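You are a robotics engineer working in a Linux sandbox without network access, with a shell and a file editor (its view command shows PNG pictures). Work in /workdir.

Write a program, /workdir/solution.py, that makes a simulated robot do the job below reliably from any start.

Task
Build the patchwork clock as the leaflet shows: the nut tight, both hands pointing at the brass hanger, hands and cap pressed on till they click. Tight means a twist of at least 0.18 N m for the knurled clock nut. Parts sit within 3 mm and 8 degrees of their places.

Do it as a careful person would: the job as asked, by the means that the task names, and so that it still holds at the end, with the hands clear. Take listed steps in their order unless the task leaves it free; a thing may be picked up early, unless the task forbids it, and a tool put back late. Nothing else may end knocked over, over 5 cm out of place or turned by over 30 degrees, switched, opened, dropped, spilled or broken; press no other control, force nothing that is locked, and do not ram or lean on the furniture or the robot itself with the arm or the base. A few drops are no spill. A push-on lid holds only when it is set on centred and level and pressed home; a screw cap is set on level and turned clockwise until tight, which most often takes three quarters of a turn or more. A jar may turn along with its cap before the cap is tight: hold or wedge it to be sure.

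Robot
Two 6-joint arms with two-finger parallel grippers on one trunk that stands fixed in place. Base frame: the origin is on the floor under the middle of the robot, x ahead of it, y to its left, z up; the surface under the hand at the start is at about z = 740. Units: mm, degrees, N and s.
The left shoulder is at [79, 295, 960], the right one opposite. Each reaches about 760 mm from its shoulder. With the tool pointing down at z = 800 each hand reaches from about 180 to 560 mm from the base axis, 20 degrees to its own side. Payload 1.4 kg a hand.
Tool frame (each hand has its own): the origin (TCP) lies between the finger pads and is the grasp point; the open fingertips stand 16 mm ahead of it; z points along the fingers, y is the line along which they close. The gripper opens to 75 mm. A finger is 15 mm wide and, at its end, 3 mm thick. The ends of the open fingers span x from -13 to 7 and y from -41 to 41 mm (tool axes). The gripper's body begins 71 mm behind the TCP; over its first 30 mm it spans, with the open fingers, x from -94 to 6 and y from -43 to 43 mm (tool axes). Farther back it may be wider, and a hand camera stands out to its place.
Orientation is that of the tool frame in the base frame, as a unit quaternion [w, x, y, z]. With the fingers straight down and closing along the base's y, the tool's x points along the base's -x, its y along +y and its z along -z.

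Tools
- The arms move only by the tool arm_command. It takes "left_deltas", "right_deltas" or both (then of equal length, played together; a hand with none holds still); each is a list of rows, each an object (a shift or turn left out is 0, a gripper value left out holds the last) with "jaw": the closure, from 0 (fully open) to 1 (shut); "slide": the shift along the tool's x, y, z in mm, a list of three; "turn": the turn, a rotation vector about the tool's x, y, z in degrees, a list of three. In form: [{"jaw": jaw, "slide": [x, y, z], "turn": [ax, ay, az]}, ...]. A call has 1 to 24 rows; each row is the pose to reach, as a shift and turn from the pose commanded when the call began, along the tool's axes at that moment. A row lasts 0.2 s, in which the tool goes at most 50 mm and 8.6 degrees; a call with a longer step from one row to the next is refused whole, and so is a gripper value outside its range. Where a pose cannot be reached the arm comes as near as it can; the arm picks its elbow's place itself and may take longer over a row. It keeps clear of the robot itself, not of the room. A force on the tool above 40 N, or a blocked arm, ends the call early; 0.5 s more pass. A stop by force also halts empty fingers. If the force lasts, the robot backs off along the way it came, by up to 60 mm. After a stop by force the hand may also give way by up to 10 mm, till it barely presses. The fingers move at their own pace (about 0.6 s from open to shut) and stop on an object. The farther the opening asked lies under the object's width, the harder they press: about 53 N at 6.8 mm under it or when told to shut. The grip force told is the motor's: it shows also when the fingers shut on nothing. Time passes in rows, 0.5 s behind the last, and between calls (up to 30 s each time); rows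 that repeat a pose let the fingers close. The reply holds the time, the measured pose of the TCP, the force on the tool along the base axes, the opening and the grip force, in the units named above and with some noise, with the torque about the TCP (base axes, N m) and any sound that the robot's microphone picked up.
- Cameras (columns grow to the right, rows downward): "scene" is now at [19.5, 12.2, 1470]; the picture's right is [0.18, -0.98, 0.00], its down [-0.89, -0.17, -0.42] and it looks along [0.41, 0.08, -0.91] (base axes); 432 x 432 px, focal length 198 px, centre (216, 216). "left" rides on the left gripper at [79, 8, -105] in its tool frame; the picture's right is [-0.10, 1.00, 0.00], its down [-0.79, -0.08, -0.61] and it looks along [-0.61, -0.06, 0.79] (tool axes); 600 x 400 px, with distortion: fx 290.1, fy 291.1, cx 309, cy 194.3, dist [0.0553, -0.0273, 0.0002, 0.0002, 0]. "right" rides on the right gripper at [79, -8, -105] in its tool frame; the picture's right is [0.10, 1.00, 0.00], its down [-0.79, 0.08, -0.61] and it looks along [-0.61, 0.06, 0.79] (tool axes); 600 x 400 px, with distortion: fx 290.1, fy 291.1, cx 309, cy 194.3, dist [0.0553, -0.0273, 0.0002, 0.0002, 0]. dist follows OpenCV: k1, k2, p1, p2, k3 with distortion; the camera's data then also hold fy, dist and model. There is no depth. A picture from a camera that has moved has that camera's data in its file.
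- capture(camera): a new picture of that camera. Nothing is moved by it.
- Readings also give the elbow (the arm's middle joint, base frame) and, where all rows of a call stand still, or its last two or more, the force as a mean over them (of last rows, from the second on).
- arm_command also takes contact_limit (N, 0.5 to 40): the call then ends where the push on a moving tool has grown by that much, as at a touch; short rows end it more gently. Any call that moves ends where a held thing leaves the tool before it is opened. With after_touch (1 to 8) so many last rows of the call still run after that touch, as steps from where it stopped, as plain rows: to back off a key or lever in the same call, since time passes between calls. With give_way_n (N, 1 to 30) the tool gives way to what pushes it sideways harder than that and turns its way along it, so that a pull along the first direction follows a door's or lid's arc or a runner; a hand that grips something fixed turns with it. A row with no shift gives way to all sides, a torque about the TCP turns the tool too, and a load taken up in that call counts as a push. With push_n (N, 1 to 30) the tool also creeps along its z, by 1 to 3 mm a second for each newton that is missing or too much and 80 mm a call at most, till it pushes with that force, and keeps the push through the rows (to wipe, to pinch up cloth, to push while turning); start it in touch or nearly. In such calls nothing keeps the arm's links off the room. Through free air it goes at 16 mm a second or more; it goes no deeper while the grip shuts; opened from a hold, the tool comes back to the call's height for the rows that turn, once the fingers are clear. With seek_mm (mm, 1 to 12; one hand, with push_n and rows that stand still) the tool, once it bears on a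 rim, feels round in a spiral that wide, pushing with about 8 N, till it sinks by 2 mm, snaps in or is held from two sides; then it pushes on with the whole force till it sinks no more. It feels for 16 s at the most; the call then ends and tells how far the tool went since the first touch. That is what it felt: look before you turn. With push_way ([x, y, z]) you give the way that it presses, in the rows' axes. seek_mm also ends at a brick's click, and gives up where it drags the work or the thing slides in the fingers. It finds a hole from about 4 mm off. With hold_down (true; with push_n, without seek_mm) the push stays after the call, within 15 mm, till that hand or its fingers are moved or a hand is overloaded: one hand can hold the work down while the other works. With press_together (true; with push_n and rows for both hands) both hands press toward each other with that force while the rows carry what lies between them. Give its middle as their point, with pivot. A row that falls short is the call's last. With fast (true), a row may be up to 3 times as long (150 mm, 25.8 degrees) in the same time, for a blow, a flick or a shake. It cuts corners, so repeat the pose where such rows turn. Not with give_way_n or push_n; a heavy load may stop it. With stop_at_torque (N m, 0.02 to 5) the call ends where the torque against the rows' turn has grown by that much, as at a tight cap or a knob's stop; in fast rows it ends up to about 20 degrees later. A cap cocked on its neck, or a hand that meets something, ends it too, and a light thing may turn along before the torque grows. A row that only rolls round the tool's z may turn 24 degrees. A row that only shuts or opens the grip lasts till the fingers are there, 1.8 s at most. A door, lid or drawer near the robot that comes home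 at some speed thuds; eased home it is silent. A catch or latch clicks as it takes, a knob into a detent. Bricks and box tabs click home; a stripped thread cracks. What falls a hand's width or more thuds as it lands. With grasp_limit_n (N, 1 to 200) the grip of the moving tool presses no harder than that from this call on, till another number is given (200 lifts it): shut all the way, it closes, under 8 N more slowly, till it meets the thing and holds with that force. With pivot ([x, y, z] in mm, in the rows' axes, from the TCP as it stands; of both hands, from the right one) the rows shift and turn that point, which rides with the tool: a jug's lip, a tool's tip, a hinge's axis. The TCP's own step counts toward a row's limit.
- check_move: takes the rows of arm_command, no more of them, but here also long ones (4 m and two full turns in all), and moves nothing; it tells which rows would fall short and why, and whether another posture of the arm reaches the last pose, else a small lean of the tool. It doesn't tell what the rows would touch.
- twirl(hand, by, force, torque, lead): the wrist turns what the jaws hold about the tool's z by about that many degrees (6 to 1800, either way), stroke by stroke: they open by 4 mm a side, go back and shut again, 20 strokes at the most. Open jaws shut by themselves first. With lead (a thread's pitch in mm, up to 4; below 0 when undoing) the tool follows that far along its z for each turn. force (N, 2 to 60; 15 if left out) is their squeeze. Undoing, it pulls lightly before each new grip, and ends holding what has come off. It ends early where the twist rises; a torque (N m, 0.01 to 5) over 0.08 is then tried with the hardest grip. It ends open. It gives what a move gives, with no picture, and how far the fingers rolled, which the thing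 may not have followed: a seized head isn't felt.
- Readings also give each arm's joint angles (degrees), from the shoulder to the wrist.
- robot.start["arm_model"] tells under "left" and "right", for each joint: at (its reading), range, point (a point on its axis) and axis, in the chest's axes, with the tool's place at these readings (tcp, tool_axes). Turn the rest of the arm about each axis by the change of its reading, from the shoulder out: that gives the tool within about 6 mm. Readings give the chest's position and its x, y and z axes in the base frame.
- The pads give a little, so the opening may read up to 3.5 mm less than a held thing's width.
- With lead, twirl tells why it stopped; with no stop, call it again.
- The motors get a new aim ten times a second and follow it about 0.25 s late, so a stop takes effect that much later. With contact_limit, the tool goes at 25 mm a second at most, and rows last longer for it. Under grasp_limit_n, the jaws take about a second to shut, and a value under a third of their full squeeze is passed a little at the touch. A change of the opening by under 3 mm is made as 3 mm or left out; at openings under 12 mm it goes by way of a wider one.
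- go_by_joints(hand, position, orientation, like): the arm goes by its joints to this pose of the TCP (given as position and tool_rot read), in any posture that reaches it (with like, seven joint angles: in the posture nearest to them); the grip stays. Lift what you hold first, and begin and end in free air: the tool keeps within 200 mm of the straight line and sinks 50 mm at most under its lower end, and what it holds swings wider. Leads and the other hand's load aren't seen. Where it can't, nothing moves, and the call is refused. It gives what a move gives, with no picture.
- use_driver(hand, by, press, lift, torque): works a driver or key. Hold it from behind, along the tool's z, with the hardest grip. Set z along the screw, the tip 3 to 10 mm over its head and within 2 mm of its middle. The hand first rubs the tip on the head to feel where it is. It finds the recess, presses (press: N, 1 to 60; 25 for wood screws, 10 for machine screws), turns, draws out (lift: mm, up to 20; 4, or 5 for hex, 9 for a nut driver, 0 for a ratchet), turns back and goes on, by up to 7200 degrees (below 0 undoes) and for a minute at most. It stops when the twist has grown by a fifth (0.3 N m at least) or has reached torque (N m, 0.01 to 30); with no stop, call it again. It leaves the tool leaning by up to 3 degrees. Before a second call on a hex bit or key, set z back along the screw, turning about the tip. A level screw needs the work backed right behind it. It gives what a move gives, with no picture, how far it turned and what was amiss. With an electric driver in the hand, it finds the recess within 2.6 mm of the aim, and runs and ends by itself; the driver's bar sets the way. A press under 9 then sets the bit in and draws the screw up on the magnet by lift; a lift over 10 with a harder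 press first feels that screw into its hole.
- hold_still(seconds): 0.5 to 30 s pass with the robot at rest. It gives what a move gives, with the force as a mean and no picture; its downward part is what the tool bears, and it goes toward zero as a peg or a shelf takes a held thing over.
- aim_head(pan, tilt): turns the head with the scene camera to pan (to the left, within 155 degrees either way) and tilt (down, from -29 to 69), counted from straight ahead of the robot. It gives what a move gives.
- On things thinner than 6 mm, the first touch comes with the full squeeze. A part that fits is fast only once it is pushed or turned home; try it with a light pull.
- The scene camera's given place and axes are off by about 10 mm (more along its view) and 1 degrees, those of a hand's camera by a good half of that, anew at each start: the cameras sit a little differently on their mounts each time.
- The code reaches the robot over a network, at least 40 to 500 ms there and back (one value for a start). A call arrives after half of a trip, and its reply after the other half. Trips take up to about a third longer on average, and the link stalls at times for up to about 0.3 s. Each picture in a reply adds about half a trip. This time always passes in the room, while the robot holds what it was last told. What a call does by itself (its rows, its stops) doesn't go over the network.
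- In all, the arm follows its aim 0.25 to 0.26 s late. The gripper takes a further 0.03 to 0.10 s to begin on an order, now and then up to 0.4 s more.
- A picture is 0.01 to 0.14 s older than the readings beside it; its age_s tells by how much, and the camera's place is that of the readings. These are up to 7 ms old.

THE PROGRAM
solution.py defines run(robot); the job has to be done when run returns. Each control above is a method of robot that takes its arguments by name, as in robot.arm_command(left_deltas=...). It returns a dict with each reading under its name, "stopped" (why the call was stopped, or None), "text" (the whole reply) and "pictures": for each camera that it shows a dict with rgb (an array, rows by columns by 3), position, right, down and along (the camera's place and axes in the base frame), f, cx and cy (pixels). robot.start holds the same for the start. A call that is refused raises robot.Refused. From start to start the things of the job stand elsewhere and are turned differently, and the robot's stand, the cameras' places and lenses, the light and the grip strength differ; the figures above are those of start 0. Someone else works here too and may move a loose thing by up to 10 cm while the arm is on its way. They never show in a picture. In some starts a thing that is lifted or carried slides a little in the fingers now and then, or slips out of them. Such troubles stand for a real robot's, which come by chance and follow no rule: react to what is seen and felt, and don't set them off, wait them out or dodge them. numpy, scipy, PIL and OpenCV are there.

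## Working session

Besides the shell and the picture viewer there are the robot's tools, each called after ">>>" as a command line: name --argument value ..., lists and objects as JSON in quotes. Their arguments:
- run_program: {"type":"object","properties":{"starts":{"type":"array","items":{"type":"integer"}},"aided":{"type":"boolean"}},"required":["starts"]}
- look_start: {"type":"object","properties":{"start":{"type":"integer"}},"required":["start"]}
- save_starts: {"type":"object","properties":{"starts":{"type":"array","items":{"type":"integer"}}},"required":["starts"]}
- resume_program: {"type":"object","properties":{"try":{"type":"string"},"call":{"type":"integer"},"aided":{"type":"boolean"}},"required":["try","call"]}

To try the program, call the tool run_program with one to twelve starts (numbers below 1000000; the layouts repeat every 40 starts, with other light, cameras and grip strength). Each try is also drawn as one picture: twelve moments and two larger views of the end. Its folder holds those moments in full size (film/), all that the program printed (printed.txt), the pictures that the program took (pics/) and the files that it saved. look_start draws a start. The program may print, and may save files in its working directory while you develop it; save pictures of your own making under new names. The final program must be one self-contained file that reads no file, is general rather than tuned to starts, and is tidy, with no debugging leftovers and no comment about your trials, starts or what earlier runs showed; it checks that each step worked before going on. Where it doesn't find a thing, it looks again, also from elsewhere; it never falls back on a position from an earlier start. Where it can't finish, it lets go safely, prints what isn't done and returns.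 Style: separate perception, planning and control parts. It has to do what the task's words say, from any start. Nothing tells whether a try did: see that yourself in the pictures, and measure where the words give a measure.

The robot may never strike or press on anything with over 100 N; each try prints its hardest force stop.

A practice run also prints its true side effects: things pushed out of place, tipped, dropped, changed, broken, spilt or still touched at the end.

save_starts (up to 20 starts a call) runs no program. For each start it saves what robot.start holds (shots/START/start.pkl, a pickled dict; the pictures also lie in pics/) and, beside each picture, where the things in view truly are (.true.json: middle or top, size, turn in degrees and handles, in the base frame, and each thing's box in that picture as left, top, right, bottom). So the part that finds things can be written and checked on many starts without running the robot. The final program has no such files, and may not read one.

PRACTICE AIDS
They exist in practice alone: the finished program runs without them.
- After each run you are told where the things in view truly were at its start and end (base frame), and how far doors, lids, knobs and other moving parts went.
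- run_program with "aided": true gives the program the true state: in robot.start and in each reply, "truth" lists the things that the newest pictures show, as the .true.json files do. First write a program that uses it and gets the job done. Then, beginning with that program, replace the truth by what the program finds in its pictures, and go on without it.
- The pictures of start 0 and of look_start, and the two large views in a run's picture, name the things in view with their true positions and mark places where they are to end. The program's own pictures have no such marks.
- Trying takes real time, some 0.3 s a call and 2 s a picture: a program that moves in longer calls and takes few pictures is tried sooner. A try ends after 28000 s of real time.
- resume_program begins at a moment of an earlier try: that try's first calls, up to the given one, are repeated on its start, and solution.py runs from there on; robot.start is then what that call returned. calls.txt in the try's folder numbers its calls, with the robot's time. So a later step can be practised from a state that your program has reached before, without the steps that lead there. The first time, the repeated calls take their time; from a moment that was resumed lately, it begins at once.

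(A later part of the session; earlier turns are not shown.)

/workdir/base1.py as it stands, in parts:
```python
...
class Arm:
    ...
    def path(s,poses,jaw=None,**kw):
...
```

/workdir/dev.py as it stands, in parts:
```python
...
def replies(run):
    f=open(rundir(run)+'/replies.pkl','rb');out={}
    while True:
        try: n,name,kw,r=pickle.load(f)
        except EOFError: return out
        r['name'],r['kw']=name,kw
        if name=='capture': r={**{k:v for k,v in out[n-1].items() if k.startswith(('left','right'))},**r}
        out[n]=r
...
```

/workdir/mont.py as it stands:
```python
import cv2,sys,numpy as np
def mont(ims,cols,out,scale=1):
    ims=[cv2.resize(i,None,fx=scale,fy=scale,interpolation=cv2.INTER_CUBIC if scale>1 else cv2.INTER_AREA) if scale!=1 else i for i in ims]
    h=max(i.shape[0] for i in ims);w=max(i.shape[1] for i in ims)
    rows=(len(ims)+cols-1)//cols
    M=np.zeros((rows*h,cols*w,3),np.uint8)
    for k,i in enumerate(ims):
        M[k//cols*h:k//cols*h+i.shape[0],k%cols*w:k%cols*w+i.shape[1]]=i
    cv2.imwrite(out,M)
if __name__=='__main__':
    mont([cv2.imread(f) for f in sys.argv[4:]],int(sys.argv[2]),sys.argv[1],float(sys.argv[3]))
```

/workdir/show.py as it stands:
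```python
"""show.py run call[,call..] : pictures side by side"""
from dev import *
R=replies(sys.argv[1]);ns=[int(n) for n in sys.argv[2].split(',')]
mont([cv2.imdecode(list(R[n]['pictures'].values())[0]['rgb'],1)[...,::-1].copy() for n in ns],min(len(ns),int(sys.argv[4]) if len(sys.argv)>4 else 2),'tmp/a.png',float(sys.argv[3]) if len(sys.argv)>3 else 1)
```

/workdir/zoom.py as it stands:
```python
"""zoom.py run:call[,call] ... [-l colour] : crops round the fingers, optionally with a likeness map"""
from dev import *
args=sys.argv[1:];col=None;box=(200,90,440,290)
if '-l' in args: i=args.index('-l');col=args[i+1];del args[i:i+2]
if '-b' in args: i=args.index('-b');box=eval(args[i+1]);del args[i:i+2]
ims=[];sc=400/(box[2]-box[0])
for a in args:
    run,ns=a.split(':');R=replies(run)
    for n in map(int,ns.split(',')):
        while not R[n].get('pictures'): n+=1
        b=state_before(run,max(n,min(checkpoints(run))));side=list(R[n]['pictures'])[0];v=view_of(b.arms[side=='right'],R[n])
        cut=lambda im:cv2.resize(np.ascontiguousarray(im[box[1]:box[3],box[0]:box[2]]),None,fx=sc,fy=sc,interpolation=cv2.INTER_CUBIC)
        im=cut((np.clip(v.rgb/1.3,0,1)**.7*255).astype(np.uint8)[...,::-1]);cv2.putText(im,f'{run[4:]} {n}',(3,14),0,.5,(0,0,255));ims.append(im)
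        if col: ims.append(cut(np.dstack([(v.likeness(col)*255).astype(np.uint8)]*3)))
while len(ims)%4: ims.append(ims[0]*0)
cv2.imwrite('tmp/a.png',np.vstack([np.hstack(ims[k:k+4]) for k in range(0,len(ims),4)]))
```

View /workdir/runs/036_start9/film.png

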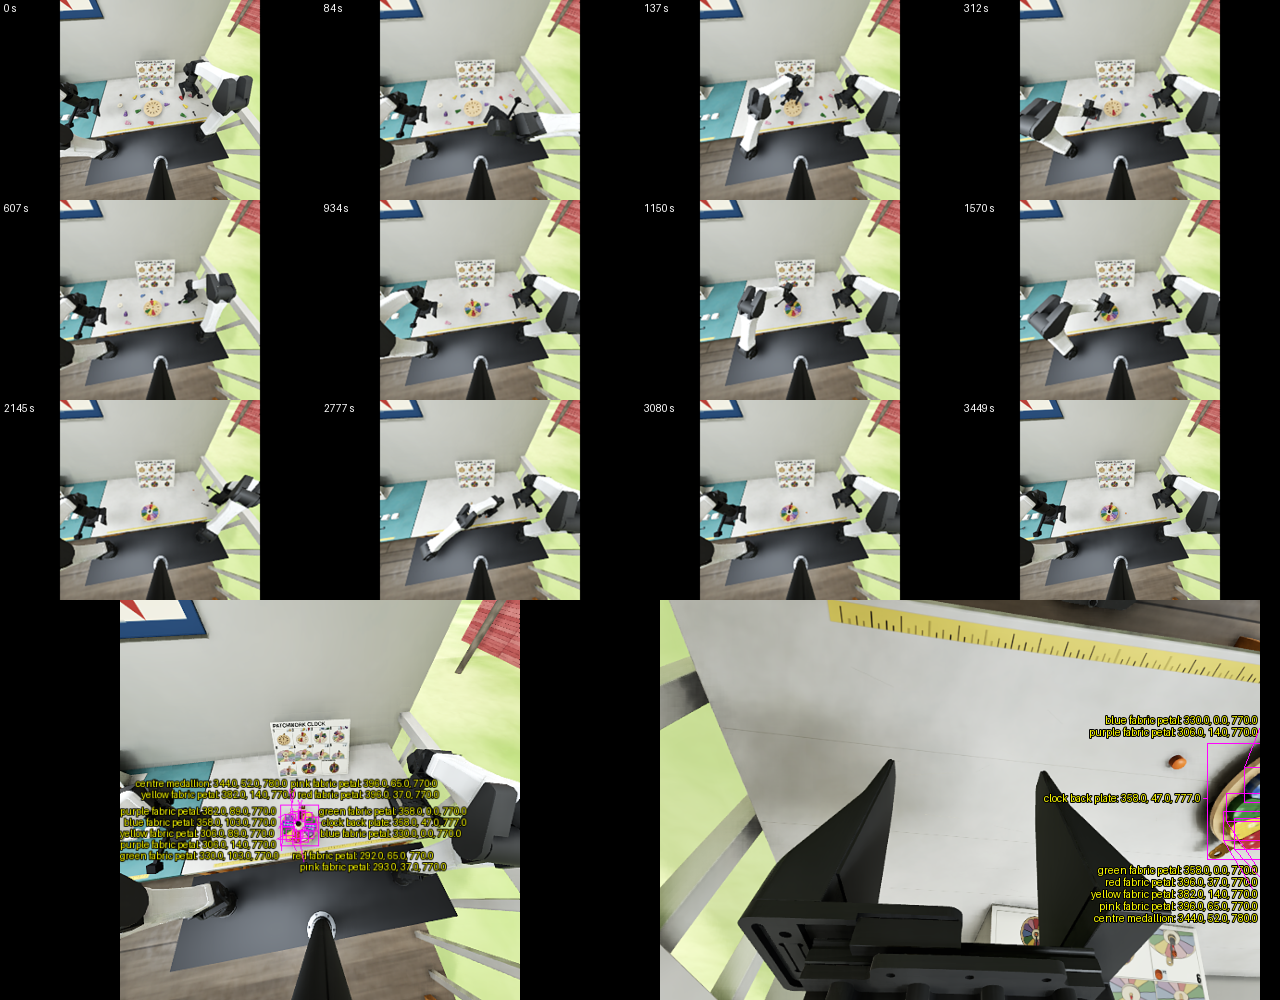

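View /workdir/tmp/a.png

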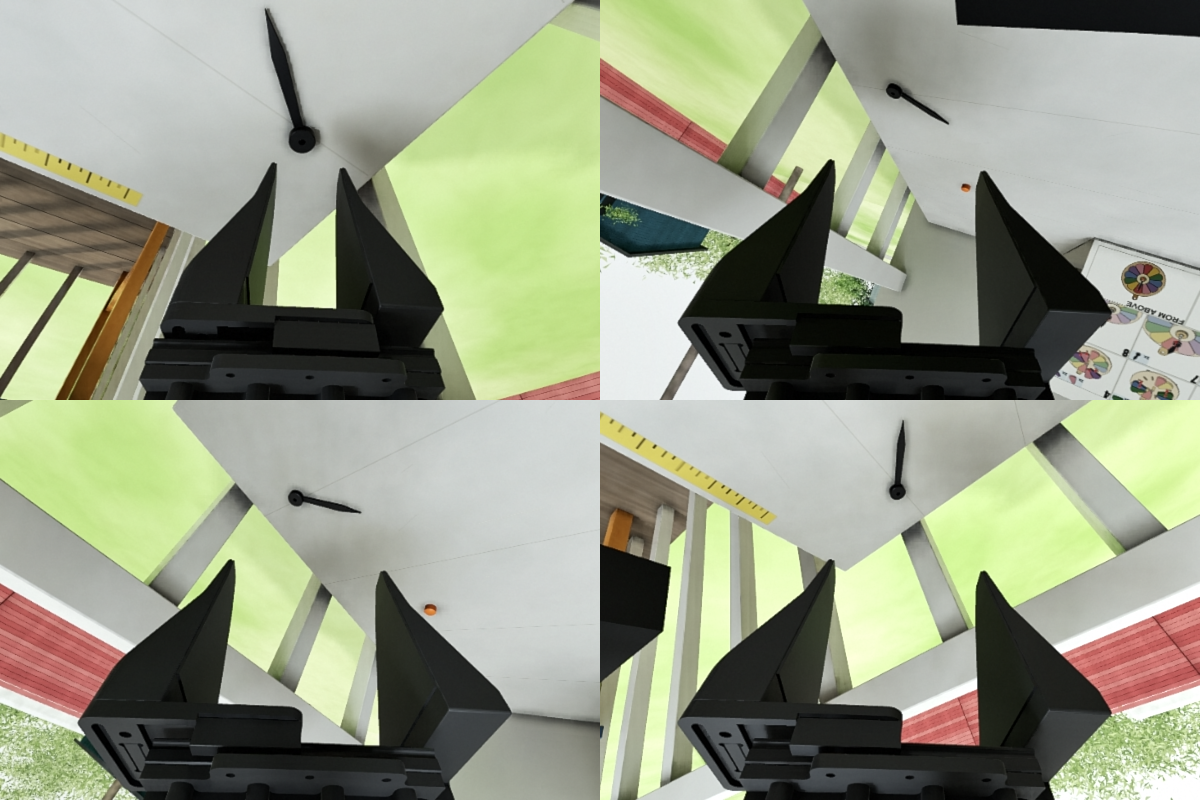

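```bash
cd /workdir && W=220 ./lg 036_start3 "TEXT|PLAN|PRESS|TROUBLE|SEATED|TWIST|GRIP|squeeze|SET_HAND|LOWERED|on seat" 925 1010 | head -70; cat > tmp/t.py <<'EOF'
import sys;sys.path.insert(0,'/workdir')
from dev import *
R=replies(sys.argv[1]);last=None
for n in range(int(sys.argv[2]),int(sys.argv[3])):
    T=R[n].get('truth')
    if T:
        s=[(t['name'][:9],t['centre'],t['yaw'],t['tilt']) for t in T if any(k in t['name'] for k in sys.argv[4].split(','))]
        if s!=last: print(n,s)
        last=s
EOF
cp tmp/t.py tru.py; python tru.py 036_start3 935 1030 plate,hour
```

```text
[925 1855s] on seat [ 0.74 -0.69 59.3 ] rv[ 0.24 0.01 -0.17] TRUE [ 0.4 -1.2 59.5] 0 tilt 1
[927 1857s] on seat [ 1.52 0.32 54.71] rv[ 0.23 -0.35 0.04] TRUE [ 0.8 0.7 55.5] 0 tilt 1
[931 1867s] LOWERED [ 1.41 1.27 44.45] rv[ 0.77 -0.97 0.02] TRUE [ 1. 1.7 45.5] 0 tilt 2
[932 1867s] on seat [ 1.52 1.4 44.61] rv[ 0.7 -0.65 0.24] TRUE [ 1. 1.7 45.5] 0 tilt 2
[935 1874s] LOWERED [-0.33 0.65 37.25] rv[ 0.13 -0.22 0.33] TRUE [-1.2 0.8 37.5] 1 tilt 1
[936 1874s] on seat [-0.02 0.19 37.51] rv[-0.39 -1.82 0.47] TRUE [-1.2 0.8 37.5] 1 tilt 1
[938 1876s] on seat [ 0.01 0.02 37.59] rv[-0.61 -2.23 0.53] TRUE [-1.2 0.8 37.5] 1 tilt 1
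[940 1878s] on seat [ 0.73 -0.55 36.95] rv[-0.62 -2.03 0.3 ] TRUE [-0.4 -0.4 36.5] 1 tilt 1
[942 1880s] on seat [ 0.74 -0.38 36.7 ] rv[-0.67 -2.44 0.25] TRUE [-0.4 -0.4 36.5] 1 tilt 1
[945 1886s] LOWERED [-0.78 0.53 31.84] rv[-0.82 -2.46 0.68] TRUE [-0.2 0.6 30.5] 1 tilt 0
[946 1886s] on seat [ 1.11 -0.21 31.57] rv[-1.55 -3.29 0.43] TRUE [-0.2 0.6 30.5] 1 tilt 0
[947 1888s] PRESS -5.0 F [ 0.81 -0.2 6.03] at [ 1.33 -0.85 31.54] lead -15 w 15.7
[948 1890s] PRESS -8.0 F [ 0.49 -0.24 8.39] at [ 1.53 -1.21 31.19] lead -21 w 15.7
[949 1892s] PRESS -11.0 F [ 0.37 0.11 11.13] at [ 1.93 -1.82 30.89] lead -28 w 15.7
[950 1894s] PRESS -14.0 F [-0.02 0.3 14.44] at [ 1.75 -2.22 30.65] lead -34 w 15.7
[951 1895s] PRESS -17.0 F [ 1.68 -0.23 17.64] at [ 1.31 -2.32 30.37] lead -40 w 15.7
[952 1897s] PRESS -20.0 F [ 0.45 -0.07 19.96] at [ 1.21 -2.72 29.99] lead -46 w 15.7
[953 1898s] PRESS -23.0 F [-0.89 0.26 22.8 ] at [ 0.47 -4.03 29.13] lead -52 w 15.7
[954 1901s] PRESS -3.0 F [-0.06 0.23 6.58] at [ 2.23 -1.64 31.79] lead -12 w 15.7
[959 1908s] SEATED hour hand True 1 3.3849264984206116
[959 1908s] PRESS_ON
[969 1928s] PRESS -5.0 F [ 1.61 -0.85 5.91] at [ 0.85 -0.65 36.55] lead -15 w 9.5
[970 1930s] PRESS -8.0 F [ 0.58 -0.06 8.26] at [ 0.98 -0.89 36.27] lead -22 w 9.5
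[971 1932s] PRESS -11.0 F [ 1.32 -0.13 11.34] at [ 0.9 -1.03 36.08] lead -29 w 9.5
[972 1933s] PRESS -14.0 F [-1.92 0.83 14.01] at [ 0.83 -1.09 35.74] lead -36 w 9.5
[973 1935s] PRESS -17.0 F [ 1.17 -0.29 17.7 ] at [ 0.96 -1.15 35.44] lead -43 w 9.5
[974 1936s] PRESS -20.0 F [ 3.59 -1.15 21.45] at [ 0.8 -1.38 35.1 ] lead -50 w 9.5
[975 1938s] PRESS -23.0 F [ 1.79 -0.74 23.11] at [ 0.72 -1.45 34.91] lead -57 w 9.5
[976 1940s] TEXT arm_command None heard: snap
[976 1940s] PRESS -26.0 F [ 0.99 -0.15 26.35] at [ 0.05 -1.99 33.14] lead -62 w 9.5
[977 1942s] PRESS -3.0 F [ 2.83 -0.74 6.88] at [ 1.56 -0.65 35.63] lead -13 w 9.5
[980 1947s] SEATED hour hand True 1 5.077531089253711
[980 1947s] SET_HAND
[986 1961s] squeeze 15.7
[986 1961s] GRIP [-0.04 -0.15 31. ] yaw -77.7 [([430.0, 158.0, 777.0], -168.0, 0, ([427.0, 173.0, 788.0], -137.0, 0]
[987 1963s] PRESS -10.0 F [ 1.59 -0.25 10.17] at [-1.25 -0.59 29.93] lead -25 w 15.7
[988 1964s] TWIST -5.077531089253711 10 J6 defl 2.31 T [-0.04 -0.15 0.37] F [-6.11 1.57 11.77] w 15.6 at [-0.46 -0.65 29.89]
[993 1971s] SEATED hour hand True 1 5.659518751952078
[993 1971s] SET_HAND
[1000 1984s] squeeze 15.7
[1000 1984s] GRIP [-0.07 -0.27 31. ] yaw -77.7 [([430.0, 158.0, 777.0], -168.0, 0, ([427.0, 173.0, 788.0], -137.0, 0]
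[1001 1986s] PRESS -10.0 F [ 2.39 -0.11 10.97] at [-1.81 -0.44 29.96] lead -26 w 15.7
[1002 1988s] TWIST -5.659518751952078 10 J6 defl 2.32 T [-0.05 -0.02 0.38] F [-5.38 1.21 11.58] w 15.5 at [-0.78 -0.65 29.85]
[1007 1994s] SEATED hour hand True 1 5.426481413698667
[1007 1994s] SET_HAND
935 [('clock bac', [430.0, 155.0, 777.0], -168.0, 0), ('short hou', [432.0, 151.0, 805.0], -167.0, 1)]
939 [('clock bac', [430.0, 155.0, 777.0], -168.0, 0), ('short hou', [431.0, 150.0, 804.0], -167.0, 1)]
943 [('clock bac', [430.0, 158.0, 777.0], -168.0, 0), ('short hou', [431.0, 153.0, 801.0], -167.0, 0)]
944 [('clock bac', [430.0, 158.0, 777.0], -168.0, 0), ('short hou', [432.0, 153.0, 798.0], -167.0, 1)]
945 [('clock bac', [430.0, 158.0, 777.0], -168.0, 0), ('short hou', [432.0, 153.0, 798.0], -167.0, 0)]
950 [('clock bac', [430.0, 158.0, 777.0], -168.0, 0), ('short hou', [432.0, 153.0, 798.0], -166.0, 0)]
951 [('clock bac', [430.0, 158.0, 777.0], -168.0, 0), ('short hou', [431.0, 153.0, 798.0], -166.0, 0)]
954 [('clock bac', [430.0, 158.0, 777.0], -168.0, 0), ('short hou', [432.0, 153.0, 798.0], -166.0, 0)]
956 [('clock bac', [430.0, 158.0, 777.0], -168.0, 0), ('short hou', [432.0, 153.0, 797.0], -166.0, 5)]
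958 [('clock bac', [430.0, 158.0, 777.0], -168.0, 0), ('short hou', [432.0, 153.0, 797.0], -164.0, 5)]
968 [('clock bac', [430.0, 158.0, 777.0], -168.0, 0), ('short hou', [433.0, 154.0, 798.0], -163.0, 0)]
972 [('clock bac', [430.0, 158.0, 777.0], -168.0, 0), ('short hou', [432.0, 154.0, 798.0], -163.0, 0)]
976 [('clock bac', [430.0, 158.0, 777.0], -168.0, 0), ('short hou', [433.0, 154.0, 797.0], -163.0, 0)]
988 [('clock bac', [430.0, 158.0, 777.0], -168.0, 0), ('short hou', [432.0, 153.0, 797.0], -164.0, 0)]
989 [('clock bac', [430.0, 158.0, 777.0], -168.0, 0), ('short hou', [433.0, 153.0, 797.0], -164.0, 0)]
990 [('clock bac', [430.0, 158.0, 777.0], -168.0, 0), ('short hou', [433.0, 154.0, 797.0], -163.0, 0)]
1002 [('clock bac', [430.0, 158.0, 777.0], -168.0, 0), ('short hou', [432.0, 153.0, 797.0], -164.0, 0)]
1003 [('clock bac', [430.0, 158.0, 777.0], -168.0, 0), ('short hou', [433.0, 153.0, 797.0], -164.0, 0)]
1004 [('clock bac', [430.0, 158.0, 777.0], -168.0, 0), ('short hou', [433.0, 154.0, 797.0], -163.0, 0)]
1013 [('clock bac', [429.0, 158.0, 777.0], -168.0, 0), ('short hou', [432.0, 154.0, 797.0], -163.0, 0)]
1015 [('clock bac', [429.0, 158.0, 777.0], -168.0, 0), ('short hou', [431.0, 153.0, 797.0], -164.0, 0)]
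1017 [('clock bac', [429.0, 158.0, 777.0], -168.0, 0), ('short hou', [432.0, 154.0, 797.0], -163.0, 0)]
1025 [('clock bac', [428.0, 158.0, 777.0], -168.0, 0), ('short hou', [431.0, 154.0, 797.0], -163.0, 0)]
1027 [('clock bac', [428.0, 158.0, 777.0], -168.0, 0), ('short hou', [431.0, 153.0, 797.0], -164.0, 0)]
1029 [('clock bac', [428.0, 158.0, 777.0], -168.0, 0), ('short hou', [431.0, 154.0, 797.0], -163.0, 0)]
```

```bash
cd /workdir && W=200 ./lg 036_start12 "TEXT|PLAN|PRESS|TROUBLE|SEATED|TWIST|GRIP|squeeze|SET_HAND|LOWERED|fit hour" 1150 1215 | head -70; python tru.py 036_start12 1150 1230 plate,hour;  python zoom.py 036_start12:1173,1191,1209,1231 -b 190,60,430,260
```

```text
[1152 2462s] fit hour hand ag 0.48 n 34 vis 0.45 [ 3.31 -0.61 -0.29] [0.06 3.43 0.66]
[1152 2462s] fit hour hand ag 0.93 n 69 vis 0.49 [ 3.56 -1.08 -6.7 ] [0.59 1.97 0.83]
[1152 2462s] fit hour hand ag 0.92 n 68 vis 0.49 [ 3.98 -1.18 -2.5 ] [0.43 1.53 0.9 ]
[1152 2462s] fit hour hand ag 0.91 n 67 vis 0.49 [ 8.32 -1.21 -6.24] [0.88 2.18 0.76]
[1152 2462s] fit hour hand ag 0.92 n 68 vis 0.49 [ 8.81 -1.35 -2.16] [0.46 1.66 0.89]
[1152 2462s] fit hour hand ag 0.90 n 66 vis 0.48 [12.94 -1.31 -5.56] [0.83 2.47 0.69]
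[1152 2462s] fit hour hand ag 0.15 n 20 vis 0.73 [-3.13 1.27 1.07] [ -1.25 -18.24 -0.73]
[1154 2466s] fit hour hand ag 0.92 n 68 vis 0.49 [ 0.64 -0.15 -0.88] [-0.02 -0.74 0.04]
[1156 2469s] fit hour hand ag 0.84 n 63 vis 0.50 [ 0.6 -0.2 -0.87] [ 0.01 -0.73 0.18]
[1160 2479s] LOWERED [ 3.45 -0.97 34.37] rv[ 0.06 -1.25 0.1 ] TRUE [ 0.7 -1.3 36.5] 0 tilt 1
[1161 2479s] fit hour hand ag 0.53 n 40 vis 0.49 [-1.62 -0.37 0.94] [-0.07 -0.79 0.79]
[1161 2479s] fit hour hand ag 0.53 n 39 vis 0.47 [-7.74 0.16 2.24] [-0.47 0.05 0.66]
[1161 2479s] fit hour hand ag 0.58 n 44 vis 0.49 [-6.45 -0.17 5.11] [-0.56 -1.14 1. ]
[1161 2479s] fit hour hand ag 0.56 n 42 vis 0.47 [-3.79 0.23 4.05] [-0.61 0.99 0.34]
[1161 2479s] fit hour hand ag 0.55 n 41 vis 0.47 [-1.6 -0.39 5.45] [-0.37 -1.06 0.92]
[1161 2479s] fit hour hand ag 0.51 n 37 vis 0.46 [ 1.06 -0.15 4.28] [-0.68 0.89 0.49]
[1161 2479s] fit hour hand ag 0.48 n 39 vis 0.53 [ 6.09 -0.49 0.75] [-0.87 -4.64 0.1 ]
[1162 2482s] PRESS -5.0 F [ 1.05 -0.11 5.59] at [ 0.16 -0.22 33.36] lead -15 w 16.7
[1163 2484s] PRESS -8.0 F [ 2.35 -1.15 9.56] at [ 0.23 0.21 32.97] lead -24 w 16.7
[1164 2485s] PRESS -11.0 F [ 1.65 -0.85 12.25] at [ 0.18 0.2 32.26] lead -30 w 16.7
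[1165 2487s] PRESS -14.0 F [-1.07 0.06 14.17] at [ 0.11 0.43 31.66] lead -38 w 16.7
[1166 2489s] PRESS -17.0 F [-0.97 0.21 17.65] at [ 0.08 0.33 31.04] lead -45 w 16.7
[1167 2491s] PRESS -20.0 F [-0.69 0.01 20.31] at [-0.04 0.07 30.39] lead -52 w 16.7
[1168 2492s] PRESS -23.0 F [ 1.35 -0.53 23.81] at [-0.43 -0.19 29.88] lead -59 w 16.7
[1169 2495s] PRESS -3.0 F [-2.88 0.6 6.18] at [ 0.29 -0.17 33.23] lead -15 w 16.7
[1174 2502s] fit hour hand ag 0.27 n 30 vis 0.79 [-4.16 1.34 0.01] [ 2.15 -0.81 -1.09]
[1174 2502s] fit hour hand ag 0.41 n 45 vis 0.80 [-4.45 1.51 1.31] [ 3.95 -5.06 8.34]
[1174 2502s] fit hour hand ag 0.44 n 47 vis 0.80 [-0.71 0.29 -0.85] [-0.21 2.98 6.62]
[1174 2502s] fit hour hand ag 0.58 n 62 vis 0.80 [-0.19 0.05 -1.1 ] [0.39 4.18 1.3 ]
[1174 2502s] fit hour hand ag 0.62 n 65 vis 0.81 [-0.44 -0.01 -0.7 ] [-2.05 4.54 -4.41]
[1174 2502s] fit hour hand ag 0.58 n 61 vis 0.81 [-0.19 -0. -1.1 ] [ 0.17 4.3 -10.39]
[1174 2502s] fit hour hand ag 0.28 n 31 vis 0.81 [-0.63 0.39 0.44] [ 1.49 -4.75 -12.11]
[1174 2502s] fit hour hand ag 0.23 n 20 vis 0.62 [-0.61 0.68 0.51] [ 0.15 0.25 -0.72]
[1174 2502s] fit hour hand ag 0.29 n 24 vis 0.60 [-1.79 3.72 -0.11] [ 0.72 -0.99 -0.99]
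[1174 2502s] SEATED hour hand True 1 -4.530771910177691
[1174 2502s] PRESS_ON
[1185 2524s] PRESS -5.0 F [-0.87 0.5 5.17] at [ 1.22 -0.73 36.26] lead -16 w 9.3
[1186 2525s] PRESS -8.0 F [ 2.09 -0.77 8.76] at [ 1.31 -1.08 35.72] lead -23 w 9.3
[1187 2527s] PRESS -11.0 F [ 1.05 -0.08 11.39] at [ 1.02 -0.99 35.32] lead -31 w 9.3
[1188 2529s] TEXT arm_command None heard: snap
[1188 2529s] PRESS -14.0 F [ 1.23 -0.21 14.18] at [ 1.41 -0.55 33.61] lead -37 w 9.3
[1189 2532s] PRESS -3.0 F [ 0.59 -0.29 5.59] at [ 1.38 -0.48 35.6 ] lead -13 w 9.3
[1192 2536s] fit hour hand ag 0.47 n 43 vis 0.66 [-4. 2.51 1.37] [ 4.96 -1.1 4.47]
[1192 2536s] fit hour hand ag 0.57 n 48 vis 0.60 [-3.59 2.82 1.02] [ 3.47 -2.06 7.17]
[1192 2536s] fit hour hand ag 0.59 n 50 vis 0.61 [-3.43 3.1 1.39] [ 2.43 -2.69 1.75]
[1192 2536s] fit hour hand ag 0.59 n 50 vis 0.61 [-3.17 3.36 1.65] [ 1.99 -3.58 -3.75]
[1192 2536s] fit hour hand ag 0.56 n 48 vis 0.60 [-2.7 3.67 1.41] [ 1.93 -3.33 -9.36]
[1192 2536s] fit hour hand ag 0.60 n 51 vis 0.60 [-2.48 3.9 2.06] [ 0.89 -5.09 -15.03]
[1192 2536s] fit hour hand ag 0.34 n 30 vis 0.61 [-1.77 4.03 1.08] [ 1.84 -2.07 -4.15]
[1192 2536s] fit hour hand ag 0.35 n 34 vis 0.68 [-1.11 4.24 0.33] [ 2.54 -3.92 -0.09]
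[1192 2536s] fit hour hand ag 0.31 n 33 vis 0.75 [-0.8 4.24 0.14] [ 1.15 -2.19 0.06]
[1192 2536s] SEATED hour hand False 1 -4.530771910177691
[1192 2536s] TROUBLE in press_on the hour hand does not seem to sit in its place
[1198 2552s] fit hour hand ag 0.79 n 66 vis 0.76 [ 0.35 -0.04 -1.17] [-0.34 -5.11 16.18]
[1198 2552s] fit hour hand ag 0.85 n 69 vis 0.74 [ 0.23 -0.05 -1.48] [-1.22 -3.1 11.63]
[1198 2552s] fit hour hand ag 0.84 n 68 vis 0.74 [ 0.17 -0.19 -1.26] [-1.47 -1.51 6.39]
[1198 2552s] fit hour hand ag 0.84 n 69 vis 0.75 [ 0.11 -0.36 -1. ] [-1.83 -0.04 1.11]
[1198 2552s] fit hour hand ag 0.86 n 70 vis 0.74 [ 0.02 -0.48 -0.84] [-2.1 0.99 -4.38]
[1198 2552s] fit hour hand ag 0.85 n 70 vis 0.75 [-0.1 -0.61 -0.66] [-2.16 2.36 -9.74]
[1198 2552s] fit hour hand ag 0.83 n 69 vis 0.76 [-0.22 -0.75 -0.42] [ -2.34 3.5 -15.17]
[1198 2552s] fit hour hand ag 0.40 n 32 vis 0.76 [-0.11 -0.52 -0.29] [-0.5 -1.54 0.53]
[1198 2552s] fit hour hand ag 0.39 n 31 vis 0.75 [-0.07 -0.5 -0.23] [-0.57 -1.96 2.7 ]
[1198 2552s] fit hour hand ag 0.67 n 56 vis 0.81 [-0.41 0.15 -0.31] [-0.22 -0.23 17.66]
[1198 2552s] fit hour hand ag 0.70 n 57 vis 0.80 [-0.45 0.08 -0.33] [-0.93 0.26 11.96]
[1198 2552s] fit hour hand ag 0.73 n 60 vis 0.80 [-0.43 0.03 -0.41] [-0.52 0.59 6.24]
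[1198 2552s] fit hour hand ag 0.72 n 59 vis 0.80 [-0.46 0.01 -0.4 ] [-0.81 0.66 0.44]
[1198 2552s] fit hour hand ag 0.72 n 59 vis 0.80 [-0.54 -0.04 -0.35] [-1.23 0.76 -5.32]
[1198 2552s] fit hour hand ag 0.72 n 59 vis 0.80 [-0.56 -0.02 -0.32] [ -1.39 0.91 -11.16]
[1198 2552s] fit hour hand ag 0.71 n 59 vis 0.81 [-0.54 -0.03 -0.38] [ -1.19 1. -16.97]
[1198 2552s] fit hour hand ag 0.33 n 27 vis 0.78 [-0.48 0.19 -0.33] [-0.14 -0.01 0.09]
1150 [('clock bac', [466.0, 169.0, 777.0], -97.0, 0), ('short hou', [471.0, 168.0, 821.0], -97.0, 2)]
1151 [('clock bac', [466.0, 169.0, 777.0], -97.0, 0), ('short hou', [480.0, 165.0, 829.0], -96.0, 3)]
1153 [('clock bac', [466.0, 169.0, 777.0], -97.0, 0), ('short hou', [471.0, 169.0, 827.0], -97.0, 1)]
1154 [('clock bac', [466.0, 169.0, 777.0], -97.0, 0), ('short hou', [471.0, 168.0, 827.0], -97.0, 1)]
1155 [('clock bac', [466.0, 169.0, 777.0], -97.0, 0), ('short hou', [470.0, 168.0, 821.0], -97.0, 2)]
1157 [('clock bac', [466.0, 169.0, 777.0], -97.0, 0), ('short hou', [470.0, 168.0, 814.0], -97.0, 2)]
1158 [('clock bac', [466.0, 169.0, 777.0], -97.0, 0), ('short hou', [470.0, 168.0, 806.0], -97.0, 2)]
1159 [('clock bac', [466.0, 169.0, 777.0], -97.0, 0), ('short hou', [472.0, 167.0, 804.0], -97.0, 2)]
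1160 [('clock bac', [466.0, 169.0, 777.0], -97.0, 0), ('short hou', [472.0, 167.0, 804.0], -97.0, 1)]
1171 [('clock bac', [466.0, 169.0, 777.0], -97.0, 0), ('short hou', [471.0, 166.0, 797.0], -102.0, 5)]
1184 [('clock bac', [466.0, 169.0, 777.0], -97.0, 0), ('short hou', [471.0, 166.0, 798.0], -102.0, 0)]
1188 [('clock bac', [466.0, 169.0, 777.0], -97.0, 0), ('short hou', [472.0, 166.0, 797.0], -102.0, 0)]
1203 [('clock bac', [467.0, 170.0, 777.0], -97.0, 0), ('short hou', [472.0, 167.0, 797.0], -102.0, 0)]
1205 [('clock bac', [467.0, 170.0, 777.0], -97.0, 0), ('short hou', [472.0, 168.0, 797.0], -101.0, 0)]
1206 [('clock bac', [467.0, 170.0, 777.0], -97.0, 0), ('short hou', [472.0, 167.0, 797.0], -101.0, 0)]
1207 [('clock bac', [467.0, 170.0, 777.0], -97.0, 0), ('short hou', [472.0, 167.0, 797.0], -102.0, 0)]
1225 [('clock bac', [467.0, 169.0, 777.0], -97.0, 0), ('short hou', [472.0, 167.0, 797.0], -102.0, 0)]
1227 [('clock bac', [467.0, 169.0, 777.0], -97.0, 0), ('short hou', [472.0, 167.0, 797.0], -101.0, 0)]
1228 [('clock bac', [467.0, 170.0, 777.0], -97.0, 0), ('short hou', [472.0, 167.0, 797.0], -101.0, 0)]
1229 [('clock bac', [467.0, 170.0, 777.0], -97.0, 0), ('short hou', [472.0, 167.0, 797.0], -102.0, 0)]
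```

View /workdir/tmp/a.png

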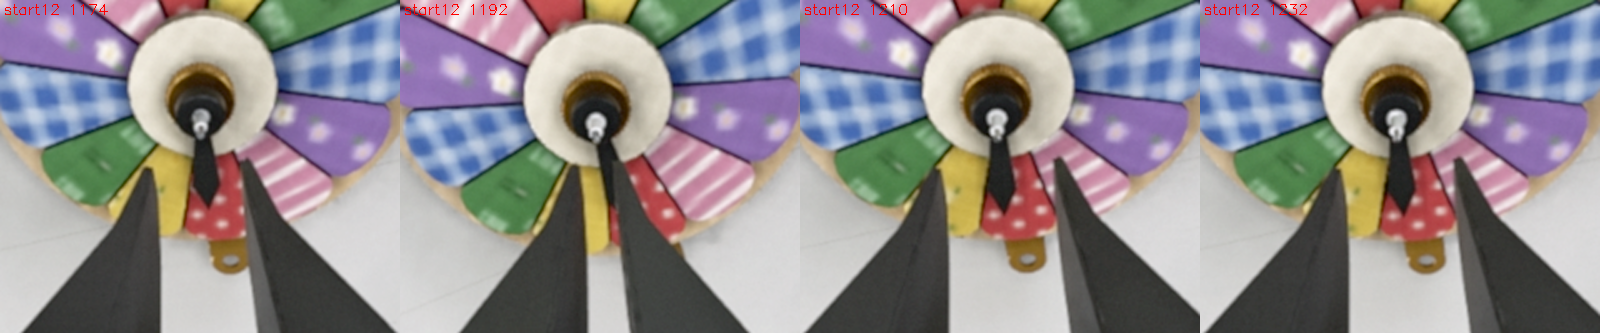

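```bash
cd /workdir && W=200 ./lg 036_start9 "." 1354 1378 | grep -v "hardest"| head -40; W=200 ./lg 036_start12 "." 1377 1396 | head -30; python tru.py 036_start12 1377 1396 cap
```

```text
[1356 2742s] CHECKPOINT 1356 plan cap
[1356 2742s] PLAN (cap, left, lean, 5, exact, True, cramp 0, from, [ 289.73, -120.93, 740. ], to, [351.2 , 39.11, 809.5 ], seat, q, [-61., 65., -34., 54., 0., -1.], [-42., 37., -0., 48., -0., 5.] 0.5s
[1358 2749s] travel miss right [-1.46 -1.65 -0.59 -0.12 0.34 0.03]
[1358 2749s] PICK
[1360 2758s] travel miss left [ 14.08 2.48 -10.15 1.02 0.01 0.76]
[1361 2758s] sight [ 4.27 -4.68 0.02 0. 0. 0. ]
[1362 2760s] line miss [14.47 -0.41 -2.71 0.24 -0.28 0.89] F [ 2.83 -3.02 6.59]
[1363 2760s] fit cap ag 0.93 n 53 vis 0.92 [0.58 1.15 0.02] [0.01 0. 0. ]
[1364 2764s] line miss [17.4 -0.53 -3.05 0.03 -0.33 1.23] F [ 6.9 -9.48 0.7 ]
[1365 2766s] step J1+ want -1.73 got 0.27 (bias -0.20 lag -0.04 J4- want 1.70 got 4.54 (bias -0.36 lag 0.04 others 6.62
[1366 2768s] step J1+ want -2.06 got -0.31 (bias -0.26 lag -0.10 J4- want 2.10 got 6.72 (bias -0.42 lag 0.10 others 10.96
[1367 2769s] step J2+ want 0.88 got 6.12 (bias -0.50 lag 0.18 others 10.70
[1368 2771s] step J1+ want -2.58 got -2.13 (bias -0.32 lag -0.16 J4- want 3.81 got 4.52 (bias -0.48 lag 0.16 others 1.40
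[1369 2773s] step J1+ want -0.92 got -0.82 (bias -0.34 lag -0.18 others 2.68
[1370 2775s] step J1+ want -0.79 got -0.68 (bias -0.36 lag -0.20 J4- want -1.79 got -6.39 (bias -0.42 lag 0.10 others 8.29
[1371 2777s] step J2+ want 0.46 got 2.31 (bias -0.50 lag 0.12 others 5.72
[1372 2779s] step J2+ want 0.99 got 0.75 (bias -0.45 lag 0.17 others 1.78
[1373 2781s] step J2+ want 1.12 got -0.18 (bias -0.39 lag 0.23 others 2.59
[1374 2784s] step J1+ want -0.82 got -1.13 (bias -0.30 lag -0.14 J4- want -0.91 got -0.00 (bias -0.48 lag 0.16 others 1.72
[1375 2786s] step J2- want -0.46 got -1.87 (bias -0.33 lag 0.17 others 2.76
[1375 2786s] TROUBLE in poise something is in the way of the left hand
[1375 2786s] FREE_HANDS
[1378 2792s] REVIEW_PLATE
[1377 2939s] fit plate ag 0.73 n 228 vis 0.27
[1377 2939s] plate [ 0.05 -0.83 2.57 0.03 -0.13 0.06]
[1377 2939s] fit minute hand ag 0.13 n 8 vis 0.41 [-1.14 0.43 -0.77] [-0.03 -0.19 0.11]
[1377 2939s] fit minute hand ag 0.16 n 9 vis 0.38 [-1.09 0.55 -0.77] [ 0. -0.25 0.01]
[1377 2939s] fit minute hand ag 0.46 n 16 vis 0.23 [-0.88 0.73 -0.83] [0.25 0.34 5.12]
[1377 2939s] fit minute hand ag 0.62 n 16 vis 0.17 [-0.84 0.8 -0.8 ] [0.06 0.25 3.82]
[1377 2939s] fit minute hand ag 0.95 n 18 vis 0.12 [-0.74 0.88 -0.78] [ 0.06 -0.27 0.75]
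[1377 2939s] fit minute hand ag 1.00 n 14 vis 0.09 [-0.66 0.93 -0.79] [-0.1 -0.41 0.17]
[1377 2939s] fit minute hand ag 0.43 n 13 vis 0.19 [-0.47 1.12 -0.66] [-0.11 -0.05 -0.01]
[1377 2939s] fit minute hand ag 0.22 n 13 vis 0.36 [-0.36 1.16 -0.66] [-0.14 0.03 0.12]
[1377 2939s] fit minute hand ag 0.19 n 13 vis 0.41 [-0.21 1.21 -0.66] [-0.13 -0. 0.03]
[1377 2939s] SEATED minute hand True 1 0.7522779937162056
[1377 2939s] CHECKPOINT 1377 plan cap
[1377 2939s] PLAN (cap, left, lean, 5, exact, True, cramp 0, from, [ 364.77, -109.75, 740. ], to, [440.78, 175.33, 809.5 ], seat, q, [-50., 67., -39., 62., 5., -95.], [-18., 39., -4., 49., -0., 3.] 0.
[1377 2939s] PICK
[1378 2946s] travel miss left [-1.28 -0.83 -2.38 -0.04 0.19 -0.1 ]
[1379 2946s] sight [5.92 0.27 0.02 0. 0. 0. ]
[1380 2949s] line miss [-4.42 4.16 -7.11 0.88 0.68 -0.24] F [-3.99 3.95 2.26]
[1381 2949s] fit cap ag 0.63 n 39 vis 0.93 [1.8 2.07 0.02] [ 0.01 -0.02 0. ]
[1382 2952s] line miss [-0.78 0.34 -0.03 0.25 0.14 -0.08] F [-7.74 8.69 1.4 ]
[1383 2954s] step J2+ want 0.35 got -0.04 (bias -0.07 lag 0.35 others 0.12
[1384 2956s] step J2+ want 0.39 got -0.03 (bias -0.01 lag 0.35 others 0.10
[1385 2959s] step J2+ want 0.38 got 0.05 (bias 0.05 lag 0.35 others 0.17
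[1386 2961s] step J2+ want 0.39 got 0.01 (bias 0.11 lag 0.35 others 0.02
[1387 2964s] step J2+ want 0.39 got 0.10 (bias 0.17 lag 0.35 others 0.17
[1388 2966s] step J2+ want 0.38 got 0.17 (bias 0.21 lag 0.35 others 0.36
[1389 2968s] step J2+ want 0.39 got 0.04 (bias 0.27 lag 0.35 others 0.05
[1390 2971s] step J2+ want 0.37 got -0.10 (bias 0.33 lag 0.35 others 0.18
[1391 2973s] step J2+ want 0.38 got 0.04 (bias 0.39 lag 0.35 others 0.02
[1392 2976s] step J2+ want 0.35 got -0.00 (bias 0.45 lag 0.35 others 0.13
1377 []
```

```bash
cd /workdir && W=220 ./lg 036_start4 "PLAN|TROUBLE|sight|STRAYS|SEARCH|SWEEP" 865 945 | head -40; python tru.py 036_start4 860 945 purple; python show.py 036_start4 871,886,921,934
```

```text
[867 1769s] PLAN (purple petal, left, lean, 0, exact, False, cramp 6, from, [229.13, -96.21, 740. ], to, [270., -80., 740.], RELAY, q, [-66., 61., -26., 55., 0., -4.], [-54., 54., -12., 48., 0., -59.] 0.4s
[871 1776s] TROUBLE in sight_part the purple petal is no longer there
[871 1776s] SEARCH
[880 1807s] STRAYS purple petal [([230.59, -96.84, 740.52], 1, -47]
[880 1807s] PLAN (purple petal, left, lean, 0, exact, False, cramp 5, from, [230.59, -96.84, 740. ], to, [270., -80., 740.], RELAY, q, [-63., 60., -24., 54., 0., -31.], [-54., 50., -5., 45., 0., -89.] 0.7s
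[886 1826s] TROUBLE in sight_part the purple petal is no longer there
[886 1826s] SEARCH
[895 1857s] STRAYS purple petal [([230.4 , -95.74, 738.71], 2, -47]
[895 1857s] PLAN (purple petal, right, lean, 0, exact, False, cramp 7, from, [230.4 , -95.74, 740. ], to, [290., -80., 740.], RELAY, q, [49., 28., 35., 26., 0., 6.], [ 50., 33., 27., 30., 0., -60.] 0.6s
[898 1862s] sight [ 2.27 1.22 -1.11 0. 0. -0.51]
[916 1898s] PLAN (purple petal, left, lean, 20, exact, True, cramp 0, from, [288.25, -82.68, 740. ], to, [403.12, 138.19, 763.5 ], seat, q, [-59., 43., 8., 20., -4., 11.], [-26., 28., 27., 15., 2., -5.] 0.1s
[921 1914s] TROUBLE in sight_part the purple petal is no longer there
[921 1914s] SEARCH
[929 1936s] STRAYS purple petal [([287.9, -84.9, 740.7], 4, 20]
[929 1936s] PLAN (purple petal, left, lean, 20, exact, True, cramp 0, from, [287.9, -84.9, 740. ], to, [403.12, 138.19, 763.5 ], seat, q, [-59., 43., 7., 20., -4., 10.], [-26., 28., 27., 15., 2., -5.] 0.0s
[934 1952s] TROUBLE in sight_part the purple petal is no longer there
[934 1952s] SEARCH
[942 1973s] STRAYS purple petal [([287.97, -85.55, 741.46], 3, 21]
[942 1973s] PLAN (purple petal, left, lean, 35, exact, True, cramp 0, from, [287.97, -85.55, 740. ], to, [403.12, 138.19, 763.5 ], seat, q, [-58., 36., 27., -7., -7., 10.], [-26., 21., 44., -11., 3., -5.] 0.1s
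860 [('purple fa', [357.0, 39.0, 772.0], 160.0, 1), ('purple fa', [228.0, -96.0, 746.0], -137.0, 0)]
862 [('purple fa', [357.0, 39.0, 770.0], 160.0, 1), ('purple fa', [228.0, -96.0, 746.0], -137.0, 0)]
864 [('purple fa', [357.0, 39.0, 770.0], 160.0, 0), ('purple fa', [228.0, -96.0, 746.0], -137.0, 0)]
906 [('purple fa', [357.0, 39.0, 770.0], 160.0, 0), ('purple fa', [228.0, -97.0, 746.0], -137.0, 0)]
908 [('purple fa', [357.0, 39.0, 770.0], 160.0, 0), ('purple fa', [230.0, -94.0, 771.0], -137.0, 1)]
909 [('purple fa', [357.0, 39.0, 770.0], 160.0, 0), ('purple fa', [289.0, -82.0, 772.0], -70.0, 0)]
911 [('purple fa', [357.0, 39.0, 770.0], 160.0, 0), ('purple fa', [287.0, -83.0, 750.0], -70.0, 0)]
912 [('purple fa', [357.0, 39.0, 770.0], 160.0, 0), ('purple fa', [286.0, -85.0, 746.0], -70.0, 1)]
914 [('purple fa', [357.0, 39.0, 770.0], 160.0, 0), ('purple fa', [286.0, -85.0, 746.0], -70.0, 0)]
```

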